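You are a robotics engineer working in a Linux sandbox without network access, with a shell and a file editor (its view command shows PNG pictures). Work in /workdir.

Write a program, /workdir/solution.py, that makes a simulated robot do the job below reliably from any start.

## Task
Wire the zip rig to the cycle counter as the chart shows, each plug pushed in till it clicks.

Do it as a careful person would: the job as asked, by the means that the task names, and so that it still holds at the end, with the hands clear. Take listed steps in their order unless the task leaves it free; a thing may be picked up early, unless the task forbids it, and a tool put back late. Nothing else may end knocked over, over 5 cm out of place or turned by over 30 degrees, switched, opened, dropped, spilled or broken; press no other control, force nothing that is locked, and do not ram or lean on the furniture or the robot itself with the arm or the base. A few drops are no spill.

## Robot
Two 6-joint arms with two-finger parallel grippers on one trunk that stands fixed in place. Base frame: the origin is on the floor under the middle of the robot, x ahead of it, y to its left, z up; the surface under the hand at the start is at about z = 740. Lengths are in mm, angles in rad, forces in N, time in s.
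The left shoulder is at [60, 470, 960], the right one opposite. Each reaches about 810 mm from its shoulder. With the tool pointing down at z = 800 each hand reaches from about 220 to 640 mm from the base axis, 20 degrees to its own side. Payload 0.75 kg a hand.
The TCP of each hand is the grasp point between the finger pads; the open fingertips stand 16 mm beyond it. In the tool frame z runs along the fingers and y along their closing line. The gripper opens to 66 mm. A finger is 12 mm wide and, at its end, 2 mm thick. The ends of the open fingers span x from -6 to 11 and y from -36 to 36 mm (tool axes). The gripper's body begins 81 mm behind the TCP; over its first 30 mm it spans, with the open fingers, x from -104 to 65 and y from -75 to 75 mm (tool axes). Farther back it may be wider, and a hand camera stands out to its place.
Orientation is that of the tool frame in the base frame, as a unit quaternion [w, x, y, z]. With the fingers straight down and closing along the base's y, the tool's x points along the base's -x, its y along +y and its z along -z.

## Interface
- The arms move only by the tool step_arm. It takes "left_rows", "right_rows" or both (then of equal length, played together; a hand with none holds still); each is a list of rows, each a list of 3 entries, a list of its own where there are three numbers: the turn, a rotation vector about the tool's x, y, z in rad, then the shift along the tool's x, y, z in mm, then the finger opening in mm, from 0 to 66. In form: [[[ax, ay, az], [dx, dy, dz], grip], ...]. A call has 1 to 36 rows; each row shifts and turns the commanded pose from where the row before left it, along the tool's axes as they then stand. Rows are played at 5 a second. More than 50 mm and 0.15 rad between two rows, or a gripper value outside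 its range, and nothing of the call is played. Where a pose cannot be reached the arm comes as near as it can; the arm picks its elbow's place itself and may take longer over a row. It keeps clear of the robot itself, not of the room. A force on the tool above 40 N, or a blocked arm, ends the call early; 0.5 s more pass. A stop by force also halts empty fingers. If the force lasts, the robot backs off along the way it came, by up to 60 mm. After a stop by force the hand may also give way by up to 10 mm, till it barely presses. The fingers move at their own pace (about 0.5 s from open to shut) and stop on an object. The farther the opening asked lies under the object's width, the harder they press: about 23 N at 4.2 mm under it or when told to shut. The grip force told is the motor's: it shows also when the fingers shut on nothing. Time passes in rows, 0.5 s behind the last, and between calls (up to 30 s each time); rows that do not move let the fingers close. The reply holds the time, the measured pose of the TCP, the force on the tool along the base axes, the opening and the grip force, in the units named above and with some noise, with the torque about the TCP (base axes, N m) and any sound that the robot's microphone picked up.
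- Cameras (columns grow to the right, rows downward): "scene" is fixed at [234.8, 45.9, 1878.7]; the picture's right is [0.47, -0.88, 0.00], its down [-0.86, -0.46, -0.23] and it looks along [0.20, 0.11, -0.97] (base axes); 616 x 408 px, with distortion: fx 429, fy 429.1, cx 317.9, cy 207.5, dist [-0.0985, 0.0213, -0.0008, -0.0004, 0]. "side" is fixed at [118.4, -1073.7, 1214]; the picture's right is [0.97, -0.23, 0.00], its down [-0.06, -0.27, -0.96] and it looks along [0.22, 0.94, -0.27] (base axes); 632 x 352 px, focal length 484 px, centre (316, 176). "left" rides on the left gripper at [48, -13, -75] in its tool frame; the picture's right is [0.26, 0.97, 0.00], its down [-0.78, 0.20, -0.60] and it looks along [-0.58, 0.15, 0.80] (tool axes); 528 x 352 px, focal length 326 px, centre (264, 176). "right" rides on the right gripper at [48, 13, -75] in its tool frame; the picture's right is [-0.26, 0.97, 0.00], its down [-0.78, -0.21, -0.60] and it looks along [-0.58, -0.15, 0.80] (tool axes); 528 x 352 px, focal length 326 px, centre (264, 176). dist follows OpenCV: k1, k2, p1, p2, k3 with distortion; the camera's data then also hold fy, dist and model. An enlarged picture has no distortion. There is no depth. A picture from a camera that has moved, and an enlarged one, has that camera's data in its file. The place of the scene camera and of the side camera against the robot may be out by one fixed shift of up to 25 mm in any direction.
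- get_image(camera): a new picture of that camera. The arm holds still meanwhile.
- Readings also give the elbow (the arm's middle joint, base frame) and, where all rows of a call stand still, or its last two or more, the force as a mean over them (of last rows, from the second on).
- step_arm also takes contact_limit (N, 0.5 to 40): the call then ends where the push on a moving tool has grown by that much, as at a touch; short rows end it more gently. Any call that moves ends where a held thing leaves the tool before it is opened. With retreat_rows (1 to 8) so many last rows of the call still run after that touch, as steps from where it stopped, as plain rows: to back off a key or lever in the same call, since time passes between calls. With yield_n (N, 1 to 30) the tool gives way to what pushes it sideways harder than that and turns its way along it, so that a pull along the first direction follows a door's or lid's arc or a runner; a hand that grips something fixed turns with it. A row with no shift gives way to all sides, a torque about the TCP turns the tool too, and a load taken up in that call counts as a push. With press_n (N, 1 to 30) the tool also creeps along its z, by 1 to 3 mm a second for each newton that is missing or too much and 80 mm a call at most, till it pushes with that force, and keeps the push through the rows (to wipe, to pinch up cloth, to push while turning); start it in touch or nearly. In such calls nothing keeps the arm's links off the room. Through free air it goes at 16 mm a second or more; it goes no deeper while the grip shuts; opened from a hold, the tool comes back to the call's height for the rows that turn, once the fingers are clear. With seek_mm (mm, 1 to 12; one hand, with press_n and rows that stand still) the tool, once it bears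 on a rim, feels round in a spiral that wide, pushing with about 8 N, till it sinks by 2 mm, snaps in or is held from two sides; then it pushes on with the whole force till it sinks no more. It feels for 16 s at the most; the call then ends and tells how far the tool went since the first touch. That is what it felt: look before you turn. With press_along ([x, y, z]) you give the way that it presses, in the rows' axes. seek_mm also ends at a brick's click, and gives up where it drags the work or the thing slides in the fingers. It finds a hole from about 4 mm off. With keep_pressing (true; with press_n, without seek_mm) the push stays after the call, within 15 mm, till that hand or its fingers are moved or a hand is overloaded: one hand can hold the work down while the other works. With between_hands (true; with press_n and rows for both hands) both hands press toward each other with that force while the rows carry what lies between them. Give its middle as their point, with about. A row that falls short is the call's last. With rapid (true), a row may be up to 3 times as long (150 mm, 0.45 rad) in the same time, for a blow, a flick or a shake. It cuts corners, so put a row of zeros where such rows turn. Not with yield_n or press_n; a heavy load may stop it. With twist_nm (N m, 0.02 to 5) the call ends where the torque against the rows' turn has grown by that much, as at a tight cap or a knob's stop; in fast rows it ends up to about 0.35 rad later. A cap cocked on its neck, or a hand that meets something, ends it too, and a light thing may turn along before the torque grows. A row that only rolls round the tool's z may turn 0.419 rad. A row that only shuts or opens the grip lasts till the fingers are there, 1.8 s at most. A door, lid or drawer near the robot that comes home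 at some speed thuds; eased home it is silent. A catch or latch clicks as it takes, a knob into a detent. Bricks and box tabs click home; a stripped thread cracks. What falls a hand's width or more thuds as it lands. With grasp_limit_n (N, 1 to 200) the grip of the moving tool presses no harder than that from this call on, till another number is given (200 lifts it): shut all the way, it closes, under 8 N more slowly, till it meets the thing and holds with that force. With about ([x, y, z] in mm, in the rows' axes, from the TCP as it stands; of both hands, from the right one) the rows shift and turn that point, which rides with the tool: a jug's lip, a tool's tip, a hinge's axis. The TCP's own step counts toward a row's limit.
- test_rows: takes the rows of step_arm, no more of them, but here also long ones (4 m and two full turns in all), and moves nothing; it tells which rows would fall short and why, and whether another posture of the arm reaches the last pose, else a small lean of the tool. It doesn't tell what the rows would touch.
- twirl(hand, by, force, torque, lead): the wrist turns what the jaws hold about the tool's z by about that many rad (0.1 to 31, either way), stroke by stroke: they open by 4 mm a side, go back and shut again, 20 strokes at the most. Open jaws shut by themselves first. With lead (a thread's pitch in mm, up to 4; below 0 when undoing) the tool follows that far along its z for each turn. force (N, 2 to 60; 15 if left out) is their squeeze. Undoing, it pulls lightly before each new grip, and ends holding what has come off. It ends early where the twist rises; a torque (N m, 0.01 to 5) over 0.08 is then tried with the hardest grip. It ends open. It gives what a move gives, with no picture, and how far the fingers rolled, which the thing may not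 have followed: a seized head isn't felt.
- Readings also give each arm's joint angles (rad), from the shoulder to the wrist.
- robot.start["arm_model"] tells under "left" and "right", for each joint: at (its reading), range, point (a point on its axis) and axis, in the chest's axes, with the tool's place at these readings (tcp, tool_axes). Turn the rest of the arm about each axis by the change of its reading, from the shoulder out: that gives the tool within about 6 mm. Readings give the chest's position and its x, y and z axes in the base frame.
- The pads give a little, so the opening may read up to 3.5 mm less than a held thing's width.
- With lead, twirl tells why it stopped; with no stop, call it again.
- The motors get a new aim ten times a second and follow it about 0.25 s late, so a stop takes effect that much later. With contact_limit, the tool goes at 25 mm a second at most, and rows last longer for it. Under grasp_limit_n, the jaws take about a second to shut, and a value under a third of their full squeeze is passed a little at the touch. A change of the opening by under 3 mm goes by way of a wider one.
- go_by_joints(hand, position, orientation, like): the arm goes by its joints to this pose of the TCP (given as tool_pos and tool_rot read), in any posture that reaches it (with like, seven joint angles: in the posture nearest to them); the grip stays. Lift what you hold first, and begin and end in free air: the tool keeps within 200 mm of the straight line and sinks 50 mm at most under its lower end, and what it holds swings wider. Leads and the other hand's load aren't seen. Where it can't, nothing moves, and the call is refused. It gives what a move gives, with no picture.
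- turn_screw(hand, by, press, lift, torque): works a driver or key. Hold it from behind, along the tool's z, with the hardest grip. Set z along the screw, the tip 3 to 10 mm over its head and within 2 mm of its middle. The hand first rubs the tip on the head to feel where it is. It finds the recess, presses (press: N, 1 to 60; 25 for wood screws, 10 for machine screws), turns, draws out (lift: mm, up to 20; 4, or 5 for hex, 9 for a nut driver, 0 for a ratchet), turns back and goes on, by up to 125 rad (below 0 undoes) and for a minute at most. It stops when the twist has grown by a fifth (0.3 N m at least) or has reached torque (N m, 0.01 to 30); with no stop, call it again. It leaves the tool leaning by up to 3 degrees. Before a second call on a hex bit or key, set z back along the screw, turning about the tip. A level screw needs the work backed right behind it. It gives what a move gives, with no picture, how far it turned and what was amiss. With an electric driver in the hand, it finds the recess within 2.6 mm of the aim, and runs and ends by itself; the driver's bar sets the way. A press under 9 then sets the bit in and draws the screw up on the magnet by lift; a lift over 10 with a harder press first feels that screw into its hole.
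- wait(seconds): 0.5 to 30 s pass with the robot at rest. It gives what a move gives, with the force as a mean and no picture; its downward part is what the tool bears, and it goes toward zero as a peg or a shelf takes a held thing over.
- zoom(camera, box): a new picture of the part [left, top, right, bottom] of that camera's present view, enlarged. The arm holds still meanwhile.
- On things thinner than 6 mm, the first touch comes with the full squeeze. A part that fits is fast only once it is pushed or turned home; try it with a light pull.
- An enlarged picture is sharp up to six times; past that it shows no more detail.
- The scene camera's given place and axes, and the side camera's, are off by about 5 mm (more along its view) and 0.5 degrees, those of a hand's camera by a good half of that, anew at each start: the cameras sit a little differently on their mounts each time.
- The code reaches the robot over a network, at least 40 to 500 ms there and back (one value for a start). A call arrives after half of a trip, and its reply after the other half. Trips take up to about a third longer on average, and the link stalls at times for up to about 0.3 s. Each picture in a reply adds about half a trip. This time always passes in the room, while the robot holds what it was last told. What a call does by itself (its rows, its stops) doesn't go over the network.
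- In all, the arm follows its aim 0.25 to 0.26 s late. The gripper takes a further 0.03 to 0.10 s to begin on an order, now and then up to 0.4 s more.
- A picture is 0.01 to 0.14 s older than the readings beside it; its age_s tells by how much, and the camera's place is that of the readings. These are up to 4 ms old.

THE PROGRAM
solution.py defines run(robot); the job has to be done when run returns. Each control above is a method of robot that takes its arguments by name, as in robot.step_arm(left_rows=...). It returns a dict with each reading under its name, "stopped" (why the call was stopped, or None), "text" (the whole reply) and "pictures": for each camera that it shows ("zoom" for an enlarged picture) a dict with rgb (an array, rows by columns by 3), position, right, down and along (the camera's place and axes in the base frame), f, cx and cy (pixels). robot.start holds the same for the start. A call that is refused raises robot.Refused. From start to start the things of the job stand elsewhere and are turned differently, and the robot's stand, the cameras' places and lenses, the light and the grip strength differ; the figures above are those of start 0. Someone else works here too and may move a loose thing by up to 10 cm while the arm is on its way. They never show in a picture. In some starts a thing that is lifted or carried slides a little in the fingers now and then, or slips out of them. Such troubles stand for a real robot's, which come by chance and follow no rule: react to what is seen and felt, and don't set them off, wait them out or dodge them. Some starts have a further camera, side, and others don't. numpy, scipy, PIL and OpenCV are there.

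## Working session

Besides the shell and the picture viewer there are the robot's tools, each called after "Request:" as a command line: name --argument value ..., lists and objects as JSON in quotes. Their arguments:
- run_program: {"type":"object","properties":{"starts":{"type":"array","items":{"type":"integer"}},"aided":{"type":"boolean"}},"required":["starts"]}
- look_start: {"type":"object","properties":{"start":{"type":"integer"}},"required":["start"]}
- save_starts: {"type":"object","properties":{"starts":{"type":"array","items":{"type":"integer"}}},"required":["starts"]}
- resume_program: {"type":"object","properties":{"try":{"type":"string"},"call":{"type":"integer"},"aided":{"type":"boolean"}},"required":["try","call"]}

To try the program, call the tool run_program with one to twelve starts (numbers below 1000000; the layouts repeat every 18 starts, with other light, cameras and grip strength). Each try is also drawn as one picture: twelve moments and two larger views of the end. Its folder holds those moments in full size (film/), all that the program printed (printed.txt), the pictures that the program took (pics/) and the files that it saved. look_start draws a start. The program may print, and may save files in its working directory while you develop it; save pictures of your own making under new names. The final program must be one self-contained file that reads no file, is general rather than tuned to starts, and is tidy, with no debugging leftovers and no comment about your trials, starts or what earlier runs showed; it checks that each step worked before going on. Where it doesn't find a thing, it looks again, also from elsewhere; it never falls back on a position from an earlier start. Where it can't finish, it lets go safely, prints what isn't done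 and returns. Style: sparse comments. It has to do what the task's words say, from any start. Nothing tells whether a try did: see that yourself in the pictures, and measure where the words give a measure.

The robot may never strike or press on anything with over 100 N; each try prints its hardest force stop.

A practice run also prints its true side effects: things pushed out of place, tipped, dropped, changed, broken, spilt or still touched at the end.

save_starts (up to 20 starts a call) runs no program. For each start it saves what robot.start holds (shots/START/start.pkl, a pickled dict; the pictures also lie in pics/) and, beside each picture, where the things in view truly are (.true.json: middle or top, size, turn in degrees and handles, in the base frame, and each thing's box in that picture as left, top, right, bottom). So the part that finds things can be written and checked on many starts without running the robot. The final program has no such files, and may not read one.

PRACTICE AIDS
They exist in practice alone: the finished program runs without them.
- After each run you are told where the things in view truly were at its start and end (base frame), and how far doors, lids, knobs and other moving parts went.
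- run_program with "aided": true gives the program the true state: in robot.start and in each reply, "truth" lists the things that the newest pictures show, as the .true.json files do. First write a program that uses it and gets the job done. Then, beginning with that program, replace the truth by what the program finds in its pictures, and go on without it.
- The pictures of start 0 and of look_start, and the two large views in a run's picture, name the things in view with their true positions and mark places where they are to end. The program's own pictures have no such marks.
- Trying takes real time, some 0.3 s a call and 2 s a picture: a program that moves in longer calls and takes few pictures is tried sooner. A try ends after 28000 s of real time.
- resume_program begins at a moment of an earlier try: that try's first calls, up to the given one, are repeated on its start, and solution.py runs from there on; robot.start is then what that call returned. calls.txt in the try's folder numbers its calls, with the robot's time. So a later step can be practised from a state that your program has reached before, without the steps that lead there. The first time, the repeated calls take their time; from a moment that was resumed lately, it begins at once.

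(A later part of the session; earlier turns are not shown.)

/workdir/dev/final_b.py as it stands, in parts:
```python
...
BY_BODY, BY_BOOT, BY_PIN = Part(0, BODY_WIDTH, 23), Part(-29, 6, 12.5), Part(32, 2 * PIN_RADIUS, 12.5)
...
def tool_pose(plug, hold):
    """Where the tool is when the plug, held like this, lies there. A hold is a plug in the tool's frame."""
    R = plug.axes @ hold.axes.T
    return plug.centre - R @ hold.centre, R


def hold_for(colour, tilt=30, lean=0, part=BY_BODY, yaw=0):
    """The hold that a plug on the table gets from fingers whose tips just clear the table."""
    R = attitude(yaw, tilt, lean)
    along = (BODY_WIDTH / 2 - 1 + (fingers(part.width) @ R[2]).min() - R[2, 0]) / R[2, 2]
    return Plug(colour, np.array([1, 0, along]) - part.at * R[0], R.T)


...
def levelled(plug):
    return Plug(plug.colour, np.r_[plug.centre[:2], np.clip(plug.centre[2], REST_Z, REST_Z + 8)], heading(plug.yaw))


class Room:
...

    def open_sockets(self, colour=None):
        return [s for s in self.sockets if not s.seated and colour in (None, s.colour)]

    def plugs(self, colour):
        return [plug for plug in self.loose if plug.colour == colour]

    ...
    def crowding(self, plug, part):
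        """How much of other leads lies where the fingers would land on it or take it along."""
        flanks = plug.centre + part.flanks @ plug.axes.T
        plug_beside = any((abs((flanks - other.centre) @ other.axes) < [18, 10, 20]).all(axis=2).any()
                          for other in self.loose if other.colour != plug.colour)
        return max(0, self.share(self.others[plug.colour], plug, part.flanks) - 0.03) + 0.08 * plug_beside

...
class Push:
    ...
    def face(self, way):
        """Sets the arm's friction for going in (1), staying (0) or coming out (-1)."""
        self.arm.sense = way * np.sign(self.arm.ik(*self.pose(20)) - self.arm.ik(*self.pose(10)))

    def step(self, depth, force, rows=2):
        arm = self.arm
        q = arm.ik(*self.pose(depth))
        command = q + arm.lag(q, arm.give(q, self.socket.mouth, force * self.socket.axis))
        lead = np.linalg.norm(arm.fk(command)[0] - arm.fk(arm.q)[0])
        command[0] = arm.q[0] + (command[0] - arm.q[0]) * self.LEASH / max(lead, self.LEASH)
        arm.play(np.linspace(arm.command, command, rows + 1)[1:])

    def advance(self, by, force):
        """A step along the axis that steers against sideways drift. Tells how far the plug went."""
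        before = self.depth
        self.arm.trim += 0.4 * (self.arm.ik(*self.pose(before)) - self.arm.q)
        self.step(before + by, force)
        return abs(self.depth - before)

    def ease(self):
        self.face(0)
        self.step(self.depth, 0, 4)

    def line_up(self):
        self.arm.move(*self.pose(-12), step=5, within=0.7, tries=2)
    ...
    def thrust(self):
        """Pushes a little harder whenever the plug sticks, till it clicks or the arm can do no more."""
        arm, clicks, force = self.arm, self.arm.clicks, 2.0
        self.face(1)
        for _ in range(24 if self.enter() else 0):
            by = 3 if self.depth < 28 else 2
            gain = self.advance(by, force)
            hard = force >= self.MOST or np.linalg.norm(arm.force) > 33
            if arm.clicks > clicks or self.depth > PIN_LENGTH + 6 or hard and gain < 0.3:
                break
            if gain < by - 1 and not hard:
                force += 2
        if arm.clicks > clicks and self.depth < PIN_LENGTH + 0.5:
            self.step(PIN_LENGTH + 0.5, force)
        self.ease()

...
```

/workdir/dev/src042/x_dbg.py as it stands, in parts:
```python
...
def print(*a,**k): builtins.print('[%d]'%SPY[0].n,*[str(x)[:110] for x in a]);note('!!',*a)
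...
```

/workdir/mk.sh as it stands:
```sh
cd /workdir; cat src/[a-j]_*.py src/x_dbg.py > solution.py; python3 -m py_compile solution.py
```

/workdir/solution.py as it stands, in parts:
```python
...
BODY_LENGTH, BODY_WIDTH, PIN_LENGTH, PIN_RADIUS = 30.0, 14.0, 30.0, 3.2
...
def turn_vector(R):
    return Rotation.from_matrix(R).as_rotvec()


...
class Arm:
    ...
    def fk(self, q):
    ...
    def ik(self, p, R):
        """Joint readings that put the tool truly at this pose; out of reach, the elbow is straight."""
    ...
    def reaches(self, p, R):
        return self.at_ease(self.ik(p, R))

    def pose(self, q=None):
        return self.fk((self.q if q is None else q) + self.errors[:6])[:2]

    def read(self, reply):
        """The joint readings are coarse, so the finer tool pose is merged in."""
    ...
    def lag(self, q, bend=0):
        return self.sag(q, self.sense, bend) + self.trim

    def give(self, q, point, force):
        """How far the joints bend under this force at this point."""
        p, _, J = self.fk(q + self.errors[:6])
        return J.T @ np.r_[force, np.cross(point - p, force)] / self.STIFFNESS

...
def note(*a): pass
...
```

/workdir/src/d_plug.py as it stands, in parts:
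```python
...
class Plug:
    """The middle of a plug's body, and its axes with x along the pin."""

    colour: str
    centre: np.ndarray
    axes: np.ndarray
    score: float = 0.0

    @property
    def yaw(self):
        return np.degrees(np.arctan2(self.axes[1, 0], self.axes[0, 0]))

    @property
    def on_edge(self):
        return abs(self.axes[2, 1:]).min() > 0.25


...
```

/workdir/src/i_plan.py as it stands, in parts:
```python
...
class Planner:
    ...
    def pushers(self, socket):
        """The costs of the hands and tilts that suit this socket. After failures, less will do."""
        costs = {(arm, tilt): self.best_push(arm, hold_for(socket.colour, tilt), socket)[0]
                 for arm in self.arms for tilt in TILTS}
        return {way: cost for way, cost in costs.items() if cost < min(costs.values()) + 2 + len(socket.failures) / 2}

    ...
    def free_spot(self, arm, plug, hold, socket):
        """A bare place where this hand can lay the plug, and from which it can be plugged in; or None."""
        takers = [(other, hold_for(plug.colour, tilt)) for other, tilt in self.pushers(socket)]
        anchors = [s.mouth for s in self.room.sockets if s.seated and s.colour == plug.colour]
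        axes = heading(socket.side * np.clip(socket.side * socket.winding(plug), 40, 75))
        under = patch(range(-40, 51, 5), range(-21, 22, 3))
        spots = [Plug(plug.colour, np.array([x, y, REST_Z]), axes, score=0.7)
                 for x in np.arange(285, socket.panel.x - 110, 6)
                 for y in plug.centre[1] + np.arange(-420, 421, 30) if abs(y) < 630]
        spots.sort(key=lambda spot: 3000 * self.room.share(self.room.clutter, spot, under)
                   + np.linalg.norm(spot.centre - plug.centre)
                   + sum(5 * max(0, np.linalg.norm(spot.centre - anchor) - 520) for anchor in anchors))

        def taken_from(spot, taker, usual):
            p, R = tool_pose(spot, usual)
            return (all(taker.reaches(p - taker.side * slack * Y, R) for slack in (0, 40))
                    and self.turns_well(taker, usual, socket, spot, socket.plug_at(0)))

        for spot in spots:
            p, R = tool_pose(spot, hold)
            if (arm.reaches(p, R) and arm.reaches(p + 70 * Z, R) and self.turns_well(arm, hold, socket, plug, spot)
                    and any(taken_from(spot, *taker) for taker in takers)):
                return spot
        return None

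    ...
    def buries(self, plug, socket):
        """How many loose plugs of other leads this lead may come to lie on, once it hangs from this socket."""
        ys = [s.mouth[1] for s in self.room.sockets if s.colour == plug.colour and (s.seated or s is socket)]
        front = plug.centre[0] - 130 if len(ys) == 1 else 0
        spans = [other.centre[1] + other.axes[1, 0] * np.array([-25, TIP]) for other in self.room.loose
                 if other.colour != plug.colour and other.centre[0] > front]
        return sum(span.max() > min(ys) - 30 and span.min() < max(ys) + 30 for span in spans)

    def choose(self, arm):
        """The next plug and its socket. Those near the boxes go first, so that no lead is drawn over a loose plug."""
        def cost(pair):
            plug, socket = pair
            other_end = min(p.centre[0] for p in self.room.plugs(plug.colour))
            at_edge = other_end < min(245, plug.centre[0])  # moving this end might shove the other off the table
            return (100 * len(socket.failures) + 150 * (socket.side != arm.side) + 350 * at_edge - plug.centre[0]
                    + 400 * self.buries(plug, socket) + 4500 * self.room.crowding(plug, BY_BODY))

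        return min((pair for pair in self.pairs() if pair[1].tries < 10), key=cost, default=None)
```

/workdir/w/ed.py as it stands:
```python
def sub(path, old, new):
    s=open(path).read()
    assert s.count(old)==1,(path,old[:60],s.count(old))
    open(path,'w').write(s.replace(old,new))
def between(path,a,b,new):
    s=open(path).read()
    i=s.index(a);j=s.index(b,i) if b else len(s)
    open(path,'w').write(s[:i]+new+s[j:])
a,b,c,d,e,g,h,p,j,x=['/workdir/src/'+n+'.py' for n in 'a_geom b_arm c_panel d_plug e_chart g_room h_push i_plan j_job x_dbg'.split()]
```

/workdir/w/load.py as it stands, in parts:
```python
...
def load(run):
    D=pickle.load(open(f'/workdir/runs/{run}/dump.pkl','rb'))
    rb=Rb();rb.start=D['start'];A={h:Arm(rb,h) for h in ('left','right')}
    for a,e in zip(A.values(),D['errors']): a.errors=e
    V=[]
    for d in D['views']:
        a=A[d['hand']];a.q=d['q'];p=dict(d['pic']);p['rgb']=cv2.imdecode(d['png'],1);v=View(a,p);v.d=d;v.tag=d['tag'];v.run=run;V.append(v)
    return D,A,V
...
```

```bash
cd /workdir; cat > w/sp.py <<'E'
import glob,re,sys,pickle,os,numpy as np
rows=[]
for f in sorted(sum((glob.glob('runs/%s_*/log.txt'%r) for r in sys.argv[1:]),[])):
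    d=f.replace('log.txt','dump.pkl')
    if not os.path.exists(d): continue
    V=[(v['n'],v['truth']) for v in pickle.load(open(d,'rb'))['views'] if v['tag'] in('overlook','grasp')]
    seated={};sp=None
    for l in open(f):
        m=re.search(r'== (\d) (\w+) \[(.*?)\] (-?\d+) \[(.*?)\]',l)
        if m: col=m[2];c0=np.array(m[3].split(),float);y0=int(m[4]);s=np.array(m[5].split(),float);sp=None
        if 'heard: snap' in l: seated[col]=1
        m=re.search(r'\] pre \S+ \[(.*?)\]',l)
        if m: c0=np.array(m[1].split(),float)
        m=re.search(r'spot \[(.*?)\] (-?[\d.]+)',l)
        if m: sp=np.array(m[1].split(),float);ys=float(m[2])
        m=re.match(r'\[(\d+)\] laid',l)
        if m and sp is not None:
            T=[t for n,tr in V if int(m[1])<n<int(m[1])+14 for t in tr if t[0]==col and np.linalg.norm(t[1]-sp)<150 and t[1][2]<770]
            if T:
                t=T[-1];side=np.sign(ys)
                rows.append((f[5:17],col,seated.get(col,0),round(side*(c0[1]-sp[1])),round(sp[0]-c0[0]),round(np.linalg.norm((t[1]-sp)[:2])),round(side*((t[2]-ys+180)%360-180)),sp[:2].round()))
            sp=None
print(len(rows))
for r in sorted(rows,key=lambda r:(r[2],-r[3])):
    if r[3]>35 or r[5]>12 or abs(r[6])>15: print('%s %-6s anchored %d inward %4d dx %4d -> moved %3d turned %4d'%r[:7],r[7])
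E
python3 w/sp.py 030 031 032 038 041 043 044 045 047
```

```text
120
038_start161 orange anchored 0 inward  301 dx -201 -> moved  19 turned    2 [285. 161.]
044_start237 yellow anchored 0 inward  122 dx   74 -> moved  10 turned   -5 [ 285. -146.]
032_start147 yellow anchored 0 inward  121 dx   74 -> moved  17 turned  -27 [ 285. -146.]
038_start165 yellow anchored 0 inward  121 dx   74 -> moved   9 turned   -5 [ 285. -147.]
045_start255 yellow anchored 0 inward  121 dx   74 -> moved   8 turned   -5 [ 285. -147.]
031_start111 yellow anchored 0 inward  120 dx   75 -> moved   8 turned   -5 [ 285. -147.]
032_start153 white  anchored 0 inward  120 dx  -76 -> moved  88 turned   32 [ 309. -152.]
032_start153 white  anchored 0 inward  120 dx   80 -> moved  94 turned   21 [ 381. -106.]
044_start243 white  anchored 0 inward  120 dx  -70 -> moved  66 turned   25 [ 315. -149.]
047_start261 white  anchored 0 inward  120 dx  -83 -> moved  33 turned   67 [ 303. -152.]
031_start122 yellow anchored 0 inward   91 dx   50 -> moved  22 turned  -35 [ 291. -136.]
038_start158 yellow anchored 0 inward   91 dx   64 -> moved  26 turned  -38 [ 303. -136.]
047_start263 yellow anchored 0 inward   91 dx   50 -> moved  10 turned   -6 [ 291. -149.]
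044_start243 white  anchored 0 inward   90 dx   63 -> moved  91 turned   -3 [ 375. -112.]
044_start245 yellow anchored 0 inward   90 dx   52 -> moved  12 turned   -9 [ 291. -143.]
045_start248 yellow anchored 0 inward   90 dx   62 -> moved  24 turned  -39 [ 303. -136.]
047_start261 white  anchored 0 inward   90 dx   -2 -> moved  46 turned   86 [303. -86.]
047_start266 yellow anchored 0 inward   90 dx   47 -> moved  20 turned  -36 [ 291. -134.]
030_start118 green  anchored 0 inward   60 dx   28 -> moved  86 turned   48 [303. -99.]
032_start153 yellow anchored 0 inward   60 dx   41 -> moved  16 turned   -2 [ 303. -149.]
044_start243 white  anchored 0 inward   60 dx  -46 -> moved  14 turned   -1 [ 357. -128.]
044_start243 yellow anchored 0 inward   60 dx   41 -> moved  14 turned   -8 [ 303. -150.]
047_start261 white  anchored 0 inward   60 dx   -6 -> moved  59 turned   91 [297. -65.]
047_start261 yellow anchored 0 inward   59 dx   35 -> moved  15 turned  -20 [ 297. -150.]
038_start146 yellow anchored 0 inward   33 dx   54 -> moved  14 turned   -4 [ 285. -133.]
038_start161 yellow anchored 0 inward   31 dx   68 -> moved  13 turned   -1 [291. 451.]
038_start159 white  anchored 0 inward   30 dx   82 -> moved  14 turned    1 [ 297. -230.]
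032_start153 white  anchored 0 inward   29 dx  -54 -> moved  26 turned   28 [ 303. -154.]
047_start267 white  anchored 0 inward   29 dx   83 -> moved  14 turned   -2 [ 297. -230.]
043_start233 yellow anchored 0 inward    2 dx   93 -> moved  16 turned    4 [ 285. -160.]
047_start259 yellow anchored 0 inward    2 dx   93 -> moved  15 turned   -2 [285. 411.]
030_start107 orange anchored 0 inward    1 dx   37 -> moved  18 turned   -4 [381. 538.]
032_start151 yellow anchored 0 inward    1 dx   94 -> moved  19 turned   -2 [285. 410.]
041_start223 yellow anchored 0 inward    1 dx   93 -> moved  17 turned   -4 [285. 409.]
044_start238 yellow anchored 0 inward    1 dx   64 -> moved  15 turned   -1 [285. 226.]
044_start241 yellow anchored 0 inward    1 dx   94 -> moved  17 turned    0 [285. 411.]
031_start107 yellow anchored 0 inward    0 dx   91 -> moved  15 turned    1 [ 285. -161.]
032_start153 green  anchored 0 inward    0 dx  -78 -> moved  14 turned   11 [459. 458.]
044_start244 red    anchored 0 inward    0 dx   43 -> moved  13 turned   -1 [ 381. -148.]
045_start256 yellow anchored 0 inward    0 dx  100 -> moved  13 turned   -2 [321. 227.]
044_start239 yellow anchored 0 inward   -1 dx   83 -> moved  13 turned   -1 [ 285. -275.]
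045_start249 white  anchored 0 inward   -1 dx   87 -> moved  13 turned    1 [ 303. -259.]
047_start256 yellow anchored 0 inward   -1 dx   63 -> moved  13 turned   -3 [285. 226.]
047_start267 yellow anchored 0 inward   -1 dx   67 -> moved  13 turned    0 [285. 268.]
038_start160 red    anchored 0 inward   -2 dx   72 -> moved  18 turned   -1 [ 285. -337.]
038_start160 yellow anchored 0 inward   -2 dx   86 -> moved  17 turned   -1 [ 285. -196.]
045_start250 red    anchored 0 inward   -2 dx   70 -> moved  17 turned   -1 [ 285. -337.]
047_start268 red    anchored 0 inward   -2 dx   72 -> moved  17 turned   -2 [ 285. -337.]
047_start268 yellow anchored 0 inward   -2 dx   87 -> moved  16 turned    0 [ 285. -196.]
030_start107 green  anchored 0 inward  -59 dx  -63 -> moved  15 turned    6 [339.  62.]
032_start152 white  anchored 0 inward  -59 dx  -47 -> moved  13 turned  174 [ 393. -107.]
030_start107 orange anchored 0 inward -149 dx -142 -> moved  15 turned    2 [345. 610.]
031_start125 orange anchored 0 inward -150 dx -136 -> moved  13 turned    8 [351. 611.]
043_start233 orange anchored 0 inward -150 dx -136 -> moved  14 turned    9 [351. 611.]
031_start107 orange anchored 0 inward -269 dx  -89 -> moved  16 turned    1 [399. 730.]
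032_start144 white  anchored 1 inward   91 dx   15 -> moved   9 turned   -7 [ 363. -127.]
038_start162 white  anchored 1 inward   90 dx   16 -> moved  10 turned   -9 [ 363. -128.]
043_start234 white  anchored 1 inward   90 dx   15 -> moved  10 turned   -8 [ 363. -128.]
045_start252 white  anchored 1 inward   90 dx   15 -> moved  12 turned   -7 [ 363. -128.]
044_start236 white  anchored 1 inward   64 dx   51 -> moved  13 turned   -4 [ 297. -150.]
032_start155 yellow anchored 1 inward   61 dx   63 -> moved  10 turned   -4 [ 303. -135.]
031_start102 green  anchored 1 inward   60 dx -107 -> moved  23 turned   15 [369. 329.]
043_start227 yellow anchored 1 inward   60 dx   53 -> moved  12 turned   -3 [ 291. -135.]
043_start233 white  anchored 1 inward   33 dx  -86 -> moved  25 turned   23 [ 285. -140.]
031_start125 white  anchored 1 inward   32 dx  -94 -> moved  33 turned   16 [ 285. -146.]
032_start154 yellow anchored 1 inward   31 dx   66 -> moved  27 turned  -25 [309. 522.]
044_start233 yellow anchored 1 inward   31 dx   83 -> moved  18 turned  -17 [309. 482.]
045_start251 yellow anchored 1 inward   31 dx  106 -> moved  16 turned  -15 [327. 416.]
047_start262 yellow anchored 1 inward   31 dx   66 -> moved  21 turned  -12 [309. 516.]
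031_start125 yellow anchored 1 inward   30 dx   64 -> moved  18 turned  -16 [285. 420.]
038_start146 yellow anchored 1 inward   30 dx   71 -> moved  21 turned  -21 [303. 496.]
044_start243 orange anchored 1 inward   30 dx  -72 -> moved  17 turned  -15 [453. -66.]
045_start246 green  anchored 1 inward   30 dx  -50 -> moved  21 turned  137 [393. 344.]
045_start250 yellow anchored 1 inward   27 dx   84 -> moved  20 turned  -15 [ 285. -158.]
031_start107 yellow anchored 1 inward    1 dx   98 -> moved  16 turned   -5 [321. 524.]
044_start242 green  anchored 1 inward    1 dx -102 -> moved  75 turned  -33 [ 411. -191.]
032_start152 white  anchored 1 inward    0 dx  -70 -> moved  20 turned   14 [ 363. -148.]
038_start152 green  anchored 1 inward    0 dx -102 -> moved  76 turned  -22 [ 411. -191.]
043_start233 yellow anchored 1 inward    0 dx   83 -> moved  14 turned  -11 [309. 534.]
045_start256 white  anchored 1 inward    0 dx   36 -> moved  15 turned   -4 [ 327. -333.]
031_start100 yellow anchored 1 inward   -1 dx   68 -> moved  17 turned   -4 [309. 537.]
031_start116 green  anchored 1 inward  -29 dx -112 -> moved  65 turned    3 [ 405. -227.]
047_start261 orange anchored 1 inward  -30 dx  -82 -> moved  14 turned   -7 [ 447. -131.]
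031_start107 orange anchored 1 inward  -60 dx -119 -> moved  13 turned  -76 [297.  -5.]
038_start156 red    anchored 1 inward  -60 dx    0 -> moved  15 turned    4 [375. 342.]
043_start228 red    anchored 1 inward  -70 dx    1 -> moved  18 turned   -8 [339. 341.]
```

```bash
cd /workdir; cp -r src dev/src047; cat > /tmp/e.py <<'E'
exec(open('/workdir/w/ed.py').read())
sub(g,'''    def open_sockets(self, colour=None):''','''    @property
    def edge(self):
        """The x at which the table begins."""
        return self.CELLS[np.argmax(self.clutter.mean(axis=1) < 0.7), 0, 0]

    def open_sockets(self, colour=None):''')
sub(p,'np.arange(285, socket.panel.x - 110, 6)','np.arange(self.room.edge + 95, socket.panel.x - 110, 6)')
sub(p,'''                   + np.linalg.norm(spot.centre - plug.centre)
''','''                   + np.linalg.norm(spot.centre - plug.centre) + max(0, plug.centre[0] - spot.centre[0])
''')
between(p,'    def choose(self, arm):','        return min((pair for pair','''    def handed_over(self, plug, socket):
        return not any(arm.reaches(*tool_pose(levelled(plug), hold_for(plug.colour, tilt)))
                       for arm, tilt in self.pushers(socket))

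    def choose(self, arm):
        """The next plug and its socket. Those near the boxes go first, so that no lead is drawn over a loose plug."""
        brink = self.room.edge + 55

        def cost(pair):
            plug, socket = pair
            ends = [p.centre[0] for p in self.room.plugs(plug.colour)]
            shoves = min(ends) < min(brink, plug.centre[0])  # moving this end might shove the other off the table
            # Handed over while its other end is loose, a plug springs round on the slack.
            springs = len(ends) > 1 and plug.centre[0] > brink and self.handed_over(plug, socket)
            return (100 * len(socket.failures) + 150 * (socket.side != arm.side) + 350 * shoves + 300 * springs
                    - plug.centre[0] + 400 * self.buries(plug, socket) + 4500 * self.room.crowding(plug, BY_BODY))

''')
between(h,'    def step(self, depth, force, rows=2):','    def advance(self','''    def command(self, depth, force):
        arm = self.arm
        q = arm.ik(*self.pose(depth))
        command = q + arm.lag(q, arm.give(q, self.socket.mouth, force * self.socket.axis))
        lead = np.linalg.norm(arm.fk(command)[0] - arm.fk(arm.q)[0])
        command[0] = arm.q[0] + (command[0] - arm.q[0]) * self.LEASH / max(lead, self.LEASH)
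        return command

    def play(self, command, rows):
        """The robot may drop a command that leads far, without a word. The first joint's strain shows it."""
        arm = self.arm
        dropped = arm.q + command - arm.command
        arm.play(np.linspace(arm.command, command, rows + 1)[1:])
        felt = arm.q[0] - arm.give(arm.q, arm.pose()[0], arm.force)[0]
        self.felt = felt - command[0], dropped[0] - command[0]  # DBG
        if abs(felt - dropped[0]) + 0.05 < abs(felt - command[0]):
            note("DROPPED", self.felt)  # DBG
            arm.command = dropped

    def step(self, depth, force, rows=2):
        self.play(self.command(depth, force), rows)
        arm, (p, R) = self.arm, self.pose(self.depth)  # DBG
        note("  aim %.1f f %.0f -> %.1f" % (depth, force, self.depth), "off", arm.pose()[0] - p, np.degrees(turn_vector(arm.pose()[1] @ R.T)), "F", arm.force, "w", arm.width, "lead %.0f" % np.linalg.norm(arm.fk(arm.command)[0] - arm.fk(arm.q)[0]), "felt %.3f %.3f" % self.felt)  # DBG

''')
sub(h,'''        self.face(0)
        self.step(self.depth, 0, 4)
''','''        self.face(0)
        self.play(0.7 * self.arm.command + 0.3 * self.command(self.depth, 0), 1)
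        self.step(self.depth, 0, 3)
''')
sub(h,"if arm.clicks > clicks or self.depth > PIN_LENGTH + 6 or hard and gain < 0.3:","if arm.clicks > clicks or not 0 < self.depth < PIN_LENGTH + 6 or hard and gain < 0.3:")
E
python3 /tmp/e.py && sh mk.sh && python3 -c "import ast;ast.parse(open('solution.py').read())" && grep -n "edge" src/*.py | grep -v "edges\|on_edge" | cut -c1-140
```

```text
src/g_room.py:142:    def edge(self):
src/i_plan.py:100:                 for x in np.arange(self.room.edge + 95, socket.panel.x - 110, 6)
src/i_plan.py:144:        brink = self.room.edge + 55
```

Request:
run_program --starts '[261,264,279,297,270,276,282,273,269,271,272,274]' --aided true

```text
start 261: the program ran to its end; ended at 1193 s after 662 calls; force stops 0; side effects: none; picture: runs/050_start261/film.png
truly, at the start (base frame, mm): red lead middle [402.0, 150.0, 743.0]; red plug middle [407.0, 483.0, 747.0], turned -1.0 degrees; red plug middle [398.0, -183.0, 747.0], turned 179.0 degrees; yellow lead middle [257.0, 112.0, 743.0]; yellow plug middle [257.0, 445.0, 747.0], turned 0.0 degrees; yellow plug middle [259.0, -221.0, 747.0], turned -180.0 degrees; green lead middle [546.0, 135.0, 743.0]; green plug middle [539.0, 467.0, 747.0], turned -1.0 degrees; green plug middle [520.0, -195.0, 747.0], turned 171.0 degrees; white lead middle [374.0, 49.0, 743.0]; white plug middle [367.0, 382.0, 747.0], turned 1.0 degrees; white plug middle [382.0, -284.0, 747.0], turned -179.0 degrees; orange lead middle [542.0, 226.0, 744.0]; orange plug middle [570.0, 555.0, 747.0], turned -2.0 degrees; orange plug middle [512.0, -100.0, 747.0], turned -173.0 degrees
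truly, at the end (base frame, mm): red lead middle [421.0, 223.0, 755.0]; red plug middle [567.0, 425.0, 780.0], turned -90.0 degrees; red plug middle [567.0, 25.0, 780.0], turned -90.0 degrees; yellow lead middle [400.0, 251.0, 757.0]; yellow plug middle [567.0, 380.0, 780.0], turned -90.0 degrees; yellow plug middle [567.0, 115.0, 780.0], turned -90.0 degrees; green lead middle [468.0, 104.0, 754.0]; green plug middle [567.0, 335.0, 780.0], turned -164.0 degrees; green plug middle [567.0, -65.0, 780.0], turned -90.0 degrees; white lead middle [410.0, 168.0, 760.0]; white plug middle [567.0, 290.0, 780.0], turned 90.0 degrees; white plug middle [567.0, 70.0, 780.0], turned -90.0 degrees; orange lead middle [480.0, 172.0, 761.0]; orange plug middle [567.0, 245.0, 780.0], turned -90.0 degrees; orange plug middle [567.0, -20.0, 780.0], turned 90.0 degrees
[407] green plug: the fingers didn't get down beside it
[662] All ten plugs are home.
[662] seated [True, True, True, True, True, True, True, True, True, True] cpu 70.474019932

start 264: the program ran to its end; ended at 858 s after 529 calls; force stops 0; side effects: none; picture: runs/050_start264/film.png
truly, at the start (base frame, mm): red lead middle [395.0, -57.0, 744.0]; red plug middle [337.0, 262.0, 747.0], turned -3.0 degrees; red plug middle [461.0, -375.0, 747.0], turned -178.0 degrees; yellow lead middle [286.0, 171.0, 743.0]; yellow plug middle [318.0, 503.0, 747.0], turned -5.0 degrees; yellow plug middle [255.0, -160.0, 747.0], turned 175.0 degrees; green lead middle [441.0, 1.0, 746.0]; green plug middle [303.0, 296.0, 751.0], turned 36.0 degrees; green plug middle [510.0, -323.0, 747.0], turned -169.0 degrees; white lead middle [401.0, 137.0, 743.0]; white plug middle [397.0, 470.0, 747.0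], turned 3.0 degrees; white plug middle [376.0, -194.0, 747.0], turned 171.0 degrees; orange lead middle [434.0, 53.0, 743.0]; orange plug middle [447.0, 385.0, 747.0], turned -3.0 degrees; orange plug middle [410.0, -279.0, 747.0], turned 169.0 degrees
truly, at the end (base frame, mm): red lead middle [407.0, 121.0, 756.0]; red plug middle [517.0, 325.0, 780.0], turned -89.0 degrees; red plug middle [517.0, -75.0, 780.0], turned -90.0 degrees; yellow lead middle [349.0, 147.0, 757.0]; yellow plug middle [517.0, 280.0, 780.0], turned -90.0 degrees; yellow plug middle [517.0, 15.0, 780.0], turned -90.0 degrees; green lead middle [389.0, 69.0, 758.0]; green plug middle [517.0, 235.0, 780.0], turned -90.0 degrees; green plug middle [517.0, -165.0, 780.0], turned -90.0 degrees; white lead middle [398.0, 82.0, 753.0]; white plug middle [517.0, 190.0, 780.0], turned -90.0 degrees; white plug middle [517.0, -30.0, 780.0], turned -89.0 degrees; orange lead middle [362.0, 49.0, 755.0]; orange plug middle [517.0, 145.0, 780.0], turned -90.0 degrees; orange plug middle [517.0, -120.0, 780.0], turned -90.0 degrees
[529] All ten plugs are home.
[529] seated [True, True, True, True, True, True, True, True, True, True] cpu 43.338174301

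start 279: the program ran to its end; ended at 783 s after 602 calls; force stops 0; side effects: none; picture: runs/050_start279/film.png
truly, at the start (base frame, mm): red lead middle [402.0, 150.0, 743.0]; red plug middle [407.0, 483.0, 747.0], turned -1.0 degrees; red plug middle [398.0, -183.0, 747.0], turned 179.0 degrees; yellow lead middle [257.0, 112.0, 743.0]; yellow plug middle [257.0, 445.0, 747.0], turned 0.0 degrees; yellow plug middle [259.0, -221.0, 747.0], turned -180.0 degrees; green lead middle [546.0, 135.0, 743.0]; green plug middle [539.0, 467.0, 747.0], turned -1.0 degrees; green plug middle [520.0, -195.0, 747.0], turned 171.0 degrees; white lead middle [374.0, 49.0, 743.0]; white plug middle [367.0, 382.0, 747.0], turned 1.0 degrees; white plug middle [382.0, -284.0, 747.0], turned -179.0 degrees; orange lead middle [542.0, 226.0, 744.0]; orange plug middle [570.0, 555.0, 747.0], turned -2.0 degrees; orange plug middle [512.0, -100.0, 747.0], turned -173.0 degrees
truly, at the end (base frame, mm): red lead middle [421.0, 211.0, 757.0]; red plug middle [567.0, 425.0, 780.0], turned -90.0 degrees; red plug middle [567.0, 25.0, 780.0], turned -90.0 degrees; yellow lead middle [399.0, 252.0, 758.0]; yellow plug middle [567.0, 380.0, 780.0], turned -90.0 degrees; yellow plug middle [567.0, 115.0, 780.0], turned -90.0 degrees; green lead middle [422.0, 140.0, 754.0]; green plug middle [567.0, 335.0, 780.0], turned -90.0 degrees; green plug middle [567.0, -65.0, 780.0], turned -90.0 degrees; white lead middle [396.0, 188.0, 757.0]; white plug middle [567.0, 290.0, 780.0], turned -90.0 degrees; white plug middle [567.0, 70.0, 780.0], turned -90.0 degrees; orange lead middle [414.0, 145.0, 757.0]; orange plug middle [567.0, 245.0, 780.0], turned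 -90.0 degrees; orange plug middle [567.0, -20.0, 780.0], turned -90.0 degrees
[354] green plug: the fingers didn't get down beside it
[602] All ten plugs are home.
[602] seated [True, True, True, True, True, True, True, True, True, True] cpu 46.36811721

start 297: the program ran to its end; ended at 1012 s after 611 calls; force stops 0; side effects: none; picture: runs/050_start297/film.png
truly, at the start (base frame, mm): red lead middle [402.0, 150.0, 743.0]; red plug middle [407.0, 483.0, 747.0], turned -1.0 degrees; red plug middle [398.0, -183.0, 747.0], turned 179.0 degrees; yellow lead middle [257.0, 112.0, 743.0]; yellow plug middle [257.0, 445.0, 747.0], turned 0.0 degrees; yellow plug middle [259.0, -221.0, 747.0], turned -180.0 degrees; green lead middle [546.0, 135.0, 743.0]; green plug middle [539.0, 467.0, 747.0], turned -1.0 degrees; green plug middle [520.0, -195.0, 747.0], turned 171.0 degrees; white lead middle [374.0, 49.0, 743.0]; white plug middle [367.0, 382.0, 747.0], turned 1.0 degrees; white plug middle [382.0, -284.0, 747.0], turned -179.0 degrees; orange lead middle [542.0, 226.0, 744.0]; orange plug middle [570.0, 555.0, 747.0], turned -2.0 degrees; orange plug middle [512.0, -100.0, 747.0], turned -173.0 degrees
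truly, at the end (base frame, mm): red lead middle [423.0, 207.0, 757.0]; red plug middle [567.0, 425.0, 780.0], turned -91.0 degrees; red plug middle [567.0, 25.0, 780.0], turned -90.0 degrees; yellow lead middle [400.0, 253.0, 757.0]; yellow plug middle [567.0, 380.0, 780.0], turned -90.0 degrees; yellow plug middle [567.0, 115.0, 780.0], turned -90.0 degrees; green lead middle [496.0, 132.0, 754.0]; green plug middle [567.0, 335.0, 780.0], turned -90.0 degrees; green plug middle [567.0, -65.0, 780.0], turned -90.0 degrees; white lead middle [395.0, 181.0, 758.0]; white plug middle [567.0, 290.0, 780.0], turned -90.0 degrees; white plug middle [567.0, 70.0, 780.0], turned -90.0 degrees; orange lead middle [428.0, 164.0, 757.0]; orange plug middle [567.0, 245.0, 780.0], turned -90.0 degrees; orange plug middle [567.0, -20.0, 780.0], turned 90.0 degrees
[611] All ten plugs are home.
[611] seated [True, True, True, True, True, True, True, True, True, True] cpu 53.747239918

start 270: the program ran to its end; ended at 973 s after 558 calls; force stops 0; side effects: none; picture: runs/050_start270/film.png
truly, at the start (base frame, mm): red lead middle [449.0, 62.0, 744.0]; red plug middle [402.0, 390.0, 747.0], turned 9.0 degrees; red plug middle [505.0, -265.0, 747.0], turned -171.0 degrees; yellow lead middle [343.0, 285.0, 743.0]; yellow plug middle [388.0, 614.0, 747.0], turned -8.0 degrees; yellow plug middle [298.0, -45.0, 747.0], turned 173.0 degrees; green lead middle [455.0, 216.0, 743.0]; green plug middle [451.0, 545.0, 747.0], turned 3.0 degrees; green plug middle [432.0, -114.0, 747.0], turned -174.0 degrees; white lead middle [303.0, 101.0, 743.0]; white plug middle [258.0, 430.0, 747.0], turned 8.0 degrees; white plug middle [349.0, -229.0,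 747.0], turned -172.0 degrees; orange lead middle [508.0, 246.0, 743.0]; orange plug middle [529.0, 578.0, 747.0], turned -4.0 degrees; orange plug middle [522.0, -85.0, 747.0], turned -171.0 degrees
truly, at the end (base frame, mm): red lead middle [426.0, 201.0, 756.0]; red plug middle [566.0, 425.0, 780.0], turned -90.0 degrees; red plug middle [567.0, 25.0, 780.0], turned -90.0 degrees; yellow lead middle [400.0, 257.0, 756.0]; yellow plug middle [567.0, 380.0, 780.0], turned -90.0 degrees; yellow plug middle [567.0, 115.0, 780.0], turned -90.0 degrees; green lead middle [465.0, 170.0, 753.0]; green plug middle [567.0, 335.0, 780.0], turned -90.0 degrees; green plug middle [567.0, -65.0, 780.0], turned -90.0 degrees; white lead middle [395.0, 176.0, 758.0]; white plug middle [567.0, 290.0, 780.0], turned -90.0 degrees; white plug middle [567.0, 70.0, 780.0], turned -90.0 degrees; orange lead middle [414.0, 119.0, 756.0]; orange plug middle [567.0, 245.0, 780.0], turned -90.0 degrees; orange plug middle [567.0, -20.0, 780.0], turned -90.0 degrees
[558] All ten plugs are home.
[558] seated [True, True, True, True, True, True, True, True, True, True] cpu 43.665367081

start 276: the program ran to its end; ended at 779 s after 532 calls; force stops 0; side effects: none; picture: runs/050_start276/film.png
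truly, at the start (base frame, mm): red lead middle [387.0, 198.0, 744.0]; red plug middle [374.0, 530.0, 747.0], turned 2.0 degrees; red plug middle [397.0, -133.0, 747.0], turned -174.0 degrees; yellow lead middle [330.0, 87.0, 743.0]; yellow plug middle [318.0, 420.0, 747.0], turned 2.0 degrees; yellow plug middle [344.0, -245.0, 747.0], turned -177.0 degrees; green lead middle [523.0, 126.0, 743.0]; green plug middle [518.0, 459.0, 747.0], turned 1.0 degrees; green plug middle [528.0, -207.0, 747.0], turned -179.0 degrees; white lead middle [346.0, 205.0, 743.0]; white plug middle [343.0, 538.0, 747.0], turned 0.0 degrees; white plug middle [366.0, -127.0, 747.0], turned -172.0 degrees; orange lead middle [398.0, 89.0, 743.0]; orange plug middle [364.0, 416.0, 747.0], turned -4.0 degrees; orange plug middle [420.0, -238.0, 747.0], turned 173.0 degrees
truly, at the end (base frame, mm): red lead middle [422.0, 213.0, 756.0]; red plug middle [567.0, 425.0, 780.0], turned -90.0 degrees; red plug middle [566.0, 25.0, 780.0], turned -90.0 degrees; yellow lead middle [399.0, 251.0, 757.0]; yellow plug middle [567.0, 380.0, 780.0], turned -90.0 degrees; yellow plug middle [567.0, 115.0, 780.0], turned -90.0 degrees; green lead middle [423.0, 141.0, 754.0]; green plug middle [567.0, 335.0, 780.0], turned -90.0 degrees; green plug middle [566.0, -65.0, 780.0], turned -90.0 degrees; white lead middle [397.0, 192.0, 757.0]; white plug middle [567.0, 290.0, 780.0], turned -90.0 degrees; white plug middle [567.0, 70.0, 780.0], turned -90.0 degrees; orange lead middle [402.0, 121.0, 756.0]; orange plug middle [567.0, 245.0, 780.0], turned -90.0 degrees; orange plug middle [567.0, -20.0, 780.0], turned -90.0 degrees
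[532] All ten plugs are home.
[532] seated [True, True, True, True, True, True, True, True, True, True] cpu 39.069601931

start 282: the program ran to its end; ended at 775 s after 558 calls; force stops 0; side effects: none; picture: runs/050_start282/film.png
truly, at the start (base frame, mm): red lead middle [395.0, -57.0, 744.0]; red plug middle [337.0, 262.0, 747.0], turned -3.0 degrees; red plug middle [461.0, -375.0, 747.0], turned -178.0 degrees; yellow lead middle [286.0, 171.0, 743.0]; yellow plug middle [318.0, 503.0, 747.0], turned -5.0 degrees; yellow plug middle [255.0, -160.0, 747.0], turned 175.0 degrees; green lead middle [441.0, 1.0, 746.0]; green plug middle [303.0, 296.0, 751.0], turned 36.0 degrees; green plug middle [510.0, -323.0, 747.0], turned -169.0 degrees; white lead middle [401.0, 137.0, 743.0]; white plug middle [397.0, 470.0, 747.0], turned 3.0 degrees; white plug middle [376.0, -194.0, 747.0], turned 171.0 degrees; orange lead middle [434.0, 53.0, 743.0]; orange plug middle [447.0, 385.0, 747.0], turned -3.0 degrees; orange plug middle [410.0, -279.0, 747.0], turned 169.0 degrees
truly, at the end (base frame, mm): red lead middle [369.0, 118.0, 757.0]; red plug middle [517.0, 325.0, 780.0], turned -90.0 degrees; red plug middle [517.0, -75.0, 780.0], turned -90.0 degrees; yellow lead middle [352.0, 158.0, 756.0]; yellow plug middle [517.0, 280.0, 780.0], turned -90.0 degrees; yellow plug middle [517.0, 15.0, 780.0], turned -90.0 degrees; green lead middle [372.0, 45.0, 753.0]; green plug middle [517.0, 235.0, 780.0], turned -90.0 degrees; green plug middle [517.0, -165.0, 780.0], turned -90.0 degrees; white lead middle [351.0, 92.0, 754.0]; white plug middle [517.0, 190.0, 780.0], turned -90.0 degrees; white plug middle [517.0, -30.0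, 780.0], turned -90.0 degrees; orange lead middle [423.0, 16.0, 757.0]; orange plug middle [517.0, 145.0, 780.0], turned -90.0 degrees; orange plug middle [517.0, -120.0, 780.0], turned 107.0 degrees
[558] All ten plugs are home.
[558] seated [True, True, True, True, True, True, True, True, True, True] cpu 43.70338003

start 273: the program ran to its end; ended at 832 s after 526 calls; force stops 0; side effects: none; picture: runs/050_start273/film.png
truly, at the start (base frame, mm): red lead middle [341.0, 213.0, 743.0]; red plug middle [345.0, 546.0, 747.0], turned -1.0 degrees; red plug middle [336.0, -120.0, 747.0], turned 179.0 degrees; yellow lead middle [244.0, 58.0, 743.0]; yellow plug middle [277.0, 390.0, 747.0], turned -7.0 degrees; yellow plug middle [215.0, -274.0, 747.0], turned 173.0 degrees; green lead middle [361.0, 100.0, 743.0]; green plug middle [389.0, 431.0, 747.0], turned -5.0 degrees; green plug middle [333.0, -232.0, 747.0], turned 175.0 degrees; white lead middle [239.0, 189.0, 743.0]; white plug middle [266.0, 521.0, 747.0], turned -5.0 degrees; white plug middle [211.0, -143.0, 747.0], turned 176.0 degrees; orange lead middle [499.0, 77.0, 743.0]; orange plug middle [458.0, 408.0, 747.0], turned 7.0 degrees; orange plug middle [541.0, -253.0, 747.0], turned -173.0 degrees
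truly, at the end (base frame, mm): red lead middle [371.0, 221.0, 756.0]; red plug middle [517.0, 425.0, 780.0], turned -91.0 degrees; red plug middle [517.0, 25.0, 780.0], turned -90.0 degrees; yellow lead middle [351.0, 235.0, 757.0]; yellow plug middle [517.0, 380.0, 780.0], turned -90.0 degrees; yellow plug middle [517.0, 115.0, 780.0], turned -90.0 degrees; green lead middle [389.0, 132.0, 753.0]; green plug middle [517.0, 335.0, 780.0], turned -91.0 degrees; green plug middle [517.0, -65.0, 780.0], turned -90.0 degrees; white lead middle [346.0, 182.0, 757.0]; white plug middle [517.0, 290.0, 780.0], turned -90.0 degrees; white plug middle [517.0, 70.0, 780.0], turned -90.0 degrees; orange lead middle [363.0, 157.0, 756.0]; orange plug middle [517.0, 245.0, 780.0], turned -90.0 degrees; orange plug middle [517.0, -20.0, 780.0], turned -90.0 degrees
[526] All ten plugs are home.
[526] seated [True, True, True, True, True, True, True, True, True, True] cpu 42.215806937

start 269: the program ran to its end; ended at 1051 s after 569 calls; force stops 0; side effects: none; picture: runs/050_start269/film.png
truly, at the start (base frame, mm): red lead middle [329.0, 188.0, 743.0]; red plug middle [334.0, 521.0, 747.0], turned -1.0 degrees; red plug middle [325.0, -144.0, 747.0], turned -178.0 degrees; yellow lead middle [219.0, 162.0, 743.0]; yellow plug middle [233.0, 494.0, 747.0], turned -2.0 degrees; yellow plug middle [206.0, -171.0, 747.0], turned 178.0 degrees; green lead middle [369.0, 56.0, 743.0]; green plug middle [404.0, 379.0, 747.0], turned 4.0 degrees; green plug middle [337.0, -269.0, 747.0], turned -177.0 degrees; white lead middle [380.0, 267.0, 744.0]; white plug middle [388.0, 600.0, 747.0], turned -2.0 degrees; white plug middle [381.0, -66.0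, 747.0], turned 179.0 degrees; orange lead middle [486.0, 139.0, 743.0]; orange plug middle [496.0, 472.0, 747.0], turned -2.0 degrees; orange plug middle [477.0, -194.0, 747.0], turned 178.0 degrees
truly, at the end (base frame, mm): red lead middle [369.0, 224.0, 758.0]; red plug middle [517.0, 425.0, 780.0], turned -90.0 degrees; red plug middle [517.0, 25.0, 780.0], turned -90.0 degrees; yellow lead middle [352.0, 225.0, 759.0]; yellow plug middle [517.0, 380.0, 780.0], turned -90.0 degrees; yellow plug middle [517.0, 115.0, 780.0], turned -89.0 degrees; green lead middle [371.0, 132.0, 754.0]; green plug middle [517.0, 335.0, 780.0], turned -90.0 degrees; green plug middle [517.0, -65.0, 780.0], turned -90.0 degrees; white lead middle [349.0, 200.0, 754.0]; white plug middle [517.0, 290.0, 780.0], turned -90.0 degrees; white plug middle [517.0, 70.0, 780.0], turned -90.0 degrees; orange lead middle [440.0, 101.0, 755.0]; orange plug middle [517.0, 245.0, 780.0], turned -90.0 degrees; orange plug middle [517.0, -20.0, 780.0], turned -90.0 degrees
[569] All ten plugs are home.
[569] seated [True, True, True, True, True, True, True, True, True, True] cpu 41.281463222

start 271: the program ran to its end; ended at 665 s after 526 calls; force stops 0; side effects: none; picture: runs/050_start271/film.png
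truly, at the start (base frame, mm): red lead middle [341.0, 56.0, 743.0]; red plug middle [354.0, 389.0, 747.0], turned -8.0 degrees; red plug middle [325.0, -276.0, 747.0], turned 177.0 degrees; yellow lead middle [212.0, -29.0, 743.0]; yellow plug middle [198.0, 303.0, 747.0], turned 3.0 degrees; yellow plug middle [227.0, -362.0, 747.0], turned -177.0 degrees; green lead middle [446.0, 42.0, 743.0]; green plug middle [492.0, 372.0, 747.0], turned -8.0 degrees; green plug middle [400.0, -288.0, 747.0], turned 172.0 degrees; white lead middle [318.0, 119.0, 744.0]; white plug middle [393.0, 438.0, 747.0], turned -6.0 degrees; white plug middle [268.0, -207.0, 747.0], turned 169.0 degrees; orange lead middle [379.0, -49.0, 743.0]; orange plug middle [409.0, 283.0, 747.0], turned -5.0 degrees; orange plug middle [350.0, -380.0, 747.0], turned 175.0 degrees
truly, at the end (base frame, mm): red lead middle [372.0, 64.0, 755.0]; red plug middle [517.0, 275.0, 780.0], turned -90.0 degrees; red plug middle [517.0, -125.0, 780.0], turned -90.0 degrees; yellow lead middle [350.0, 83.0, 759.0]; yellow plug middle [517.0, 230.0, 780.0], turned -90.0 degrees; yellow plug middle [517.0, -35.0, 780.0], turned -90.0 degrees; green lead middle [377.0, 7.0, 754.0]; green plug middle [516.0, 185.0, 780.0], turned -90.0 degrees; green plug middle [517.0, -215.0, 780.0], turned -91.0 degrees; white lead middle [348.0, 45.0, 756.0]; white plug middle [517.0, 140.0, 780.0], turned -90.0 degrees; white plug middle [517.0, -80.0, 780.0], turned -90.0 degrees; orange lead middle [356.0, -23.0, 757.0]; orange plug middle [517.0, 95.0, 780.0], turned -90.0 degrees; orange plug middle [517.0, -170.0, 780.0], turned -90.0 degrees
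[526] All ten plugs are home.
[526] seated [True, True, True, True, True, True, True, True, True, True] cpu 41.250144064

start 272: the program ran to its end; ended at 742 s after 558 calls; force stops 0; side effects: none; picture: runs/050_start272/film.png
truly, at the start (base frame, mm): red lead middle [333.0, 153.0, 743.0]; red plug middle [323.0, 483.0, 747.0], turned 2.0 degrees; red plug middle [339.0, -174.0, 747.0], turned 166.0 degrees; yellow lead middle [236.0, 162.0, 743.0]; yellow plug middle [229.0, 495.0, 747.0], turned 1.0 degrees; yellow plug middle [244.0, -171.0, 747.0], turned -179.0 degrees; green lead middle [473.0, 76.0, 743.0]; green plug middle [469.0, 409.0, 747.0], turned 0.0 degrees; green plug middle [475.0, -257.0, 747.0], turned -180.0 degrees; white lead middle [282.0, 65.0, 743.0]; white plug middle [308.0, 397.0, 747.0], turned -4.0 degrees; white plug middle [256.0, -267.0, 747.0], turned 175.0 degrees; orange lead middle [352.0, 135.0, 744.0]; orange plug middle [424.0, 455.0, 747.0], turned -6.0 degrees; orange plug middle [298.0, -183.0, 747.0], turned -173.0 degrees
truly, at the end (base frame, mm): red lead middle [371.0, 219.0, 756.0]; red plug middle [517.0, 425.0, 780.0], turned -90.0 degrees; red plug middle [517.0, 25.0, 780.0], turned -90.0 degrees; yellow lead middle [351.0, 232.0, 759.0]; yellow plug middle [517.0, 380.0, 780.0], turned -90.0 degrees; yellow plug middle [517.0, 115.0, 780.0], turned -90.0 degrees; green lead middle [373.0, 134.0, 754.0]; green plug middle [517.0, 335.0, 780.0], turned -90.0 degrees; green plug middle [517.0, -65.0, 780.0], turned -91.0 degrees; white lead middle [349.0, 195.0, 756.0]; white plug middle [517.0, 290.0, 780.0], turned -90.0 degrees; white plug middle [517.0, 70.0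, 780.0], turned -90.0 degrees; orange lead middle [351.0, 122.0, 756.0]; orange plug middle [517.0, 245.0, 780.0], turned -90.0 degrees; orange plug middle [517.0, -20.0, 780.0], turned -90.0 degrees
[383] white plug: the fingers didn't close on it alone
[558] All ten plugs are home.
[558] seated [True, True, True, True, True, True, True, True, True, True] cpu 42.993484083

start 274: the program ran to its end; ended at 799 s after 501 calls; force stops 0; side effects: none; picture: runs/050_start274/film.png
truly, at the start (base frame, mm): red lead middle [333.0, 97.0, 743.0]; red plug middle [335.0, 430.0, 747.0], turned 0.0 degrees; red plug middle [331.0, -236.0, 747.0], turned 180.0 degrees; yellow lead middle [258.0, -94.0, 743.0]; yellow plug middle [226.0, 237.0, 747.0], turned 6.0 degrees; yellow plug middle [291.0, -425.0, 747.0], turned -174.0 degrees; green lead middle [356.0, -94.0, 743.0]; green plug middle [366.0, 238.0, 747.0], turned -2.0 degrees; green plug middle [346.0, -427.0, 747.0], turned 178.0 degrees; white lead middle [276.0, 12.0, 743.0]; white plug middle [257.0, 344.0, 747.0], turned 3.0 degrees; white plug middle [295.0, -320.0, 747.0], turned -177.0 degrees; orange lead middle [457.0, -58.0, 743.0]; orange plug middle [416.0, 272.0, 747.0], turned 7.0 degrees; orange plug middle [499.0, -388.0, 747.0], turned -173.0 degrees
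truly, at the end (base frame, mm): red lead middle [371.0, 66.0, 755.0]; red plug middle [517.0, 275.0, 780.0], turned -90.0 degrees; red plug middle [517.0, -125.0, 780.0], turned -90.0 degrees; yellow lead middle [349.0, 100.0, 757.0]; yellow plug middle [517.0, 230.0, 780.0], turned -90.0 degrees; yellow plug middle [517.0, -35.0, 780.0], turned -90.0 degrees; green lead middle [381.0, -28.0, 754.0]; green plug middle [517.0, 185.0, 780.0], turned -90.0 degrees; green plug middle [517.0, -215.0, 780.0], turned -90.0 degrees; white lead middle [345.0, 28.0, 757.0]; white plug middle [516.0, 140.0, 780.0], turned -90.0 degrees; white plug middle [517.0, -80.0, 780.0], turned -90.0 degrees; orange lead middle [362.0, 8.0, 756.0]; orange plug middle [517.0, 95.0, 780.0], turned -90.0 degrees; orange plug middle [517.0, -170.0, 780.0], turned -90.0 degrees
[501] All ten plugs are home.
[501] seated [True, True, True, True, True, True, True, True, True, True] cpu 39.171724689
```

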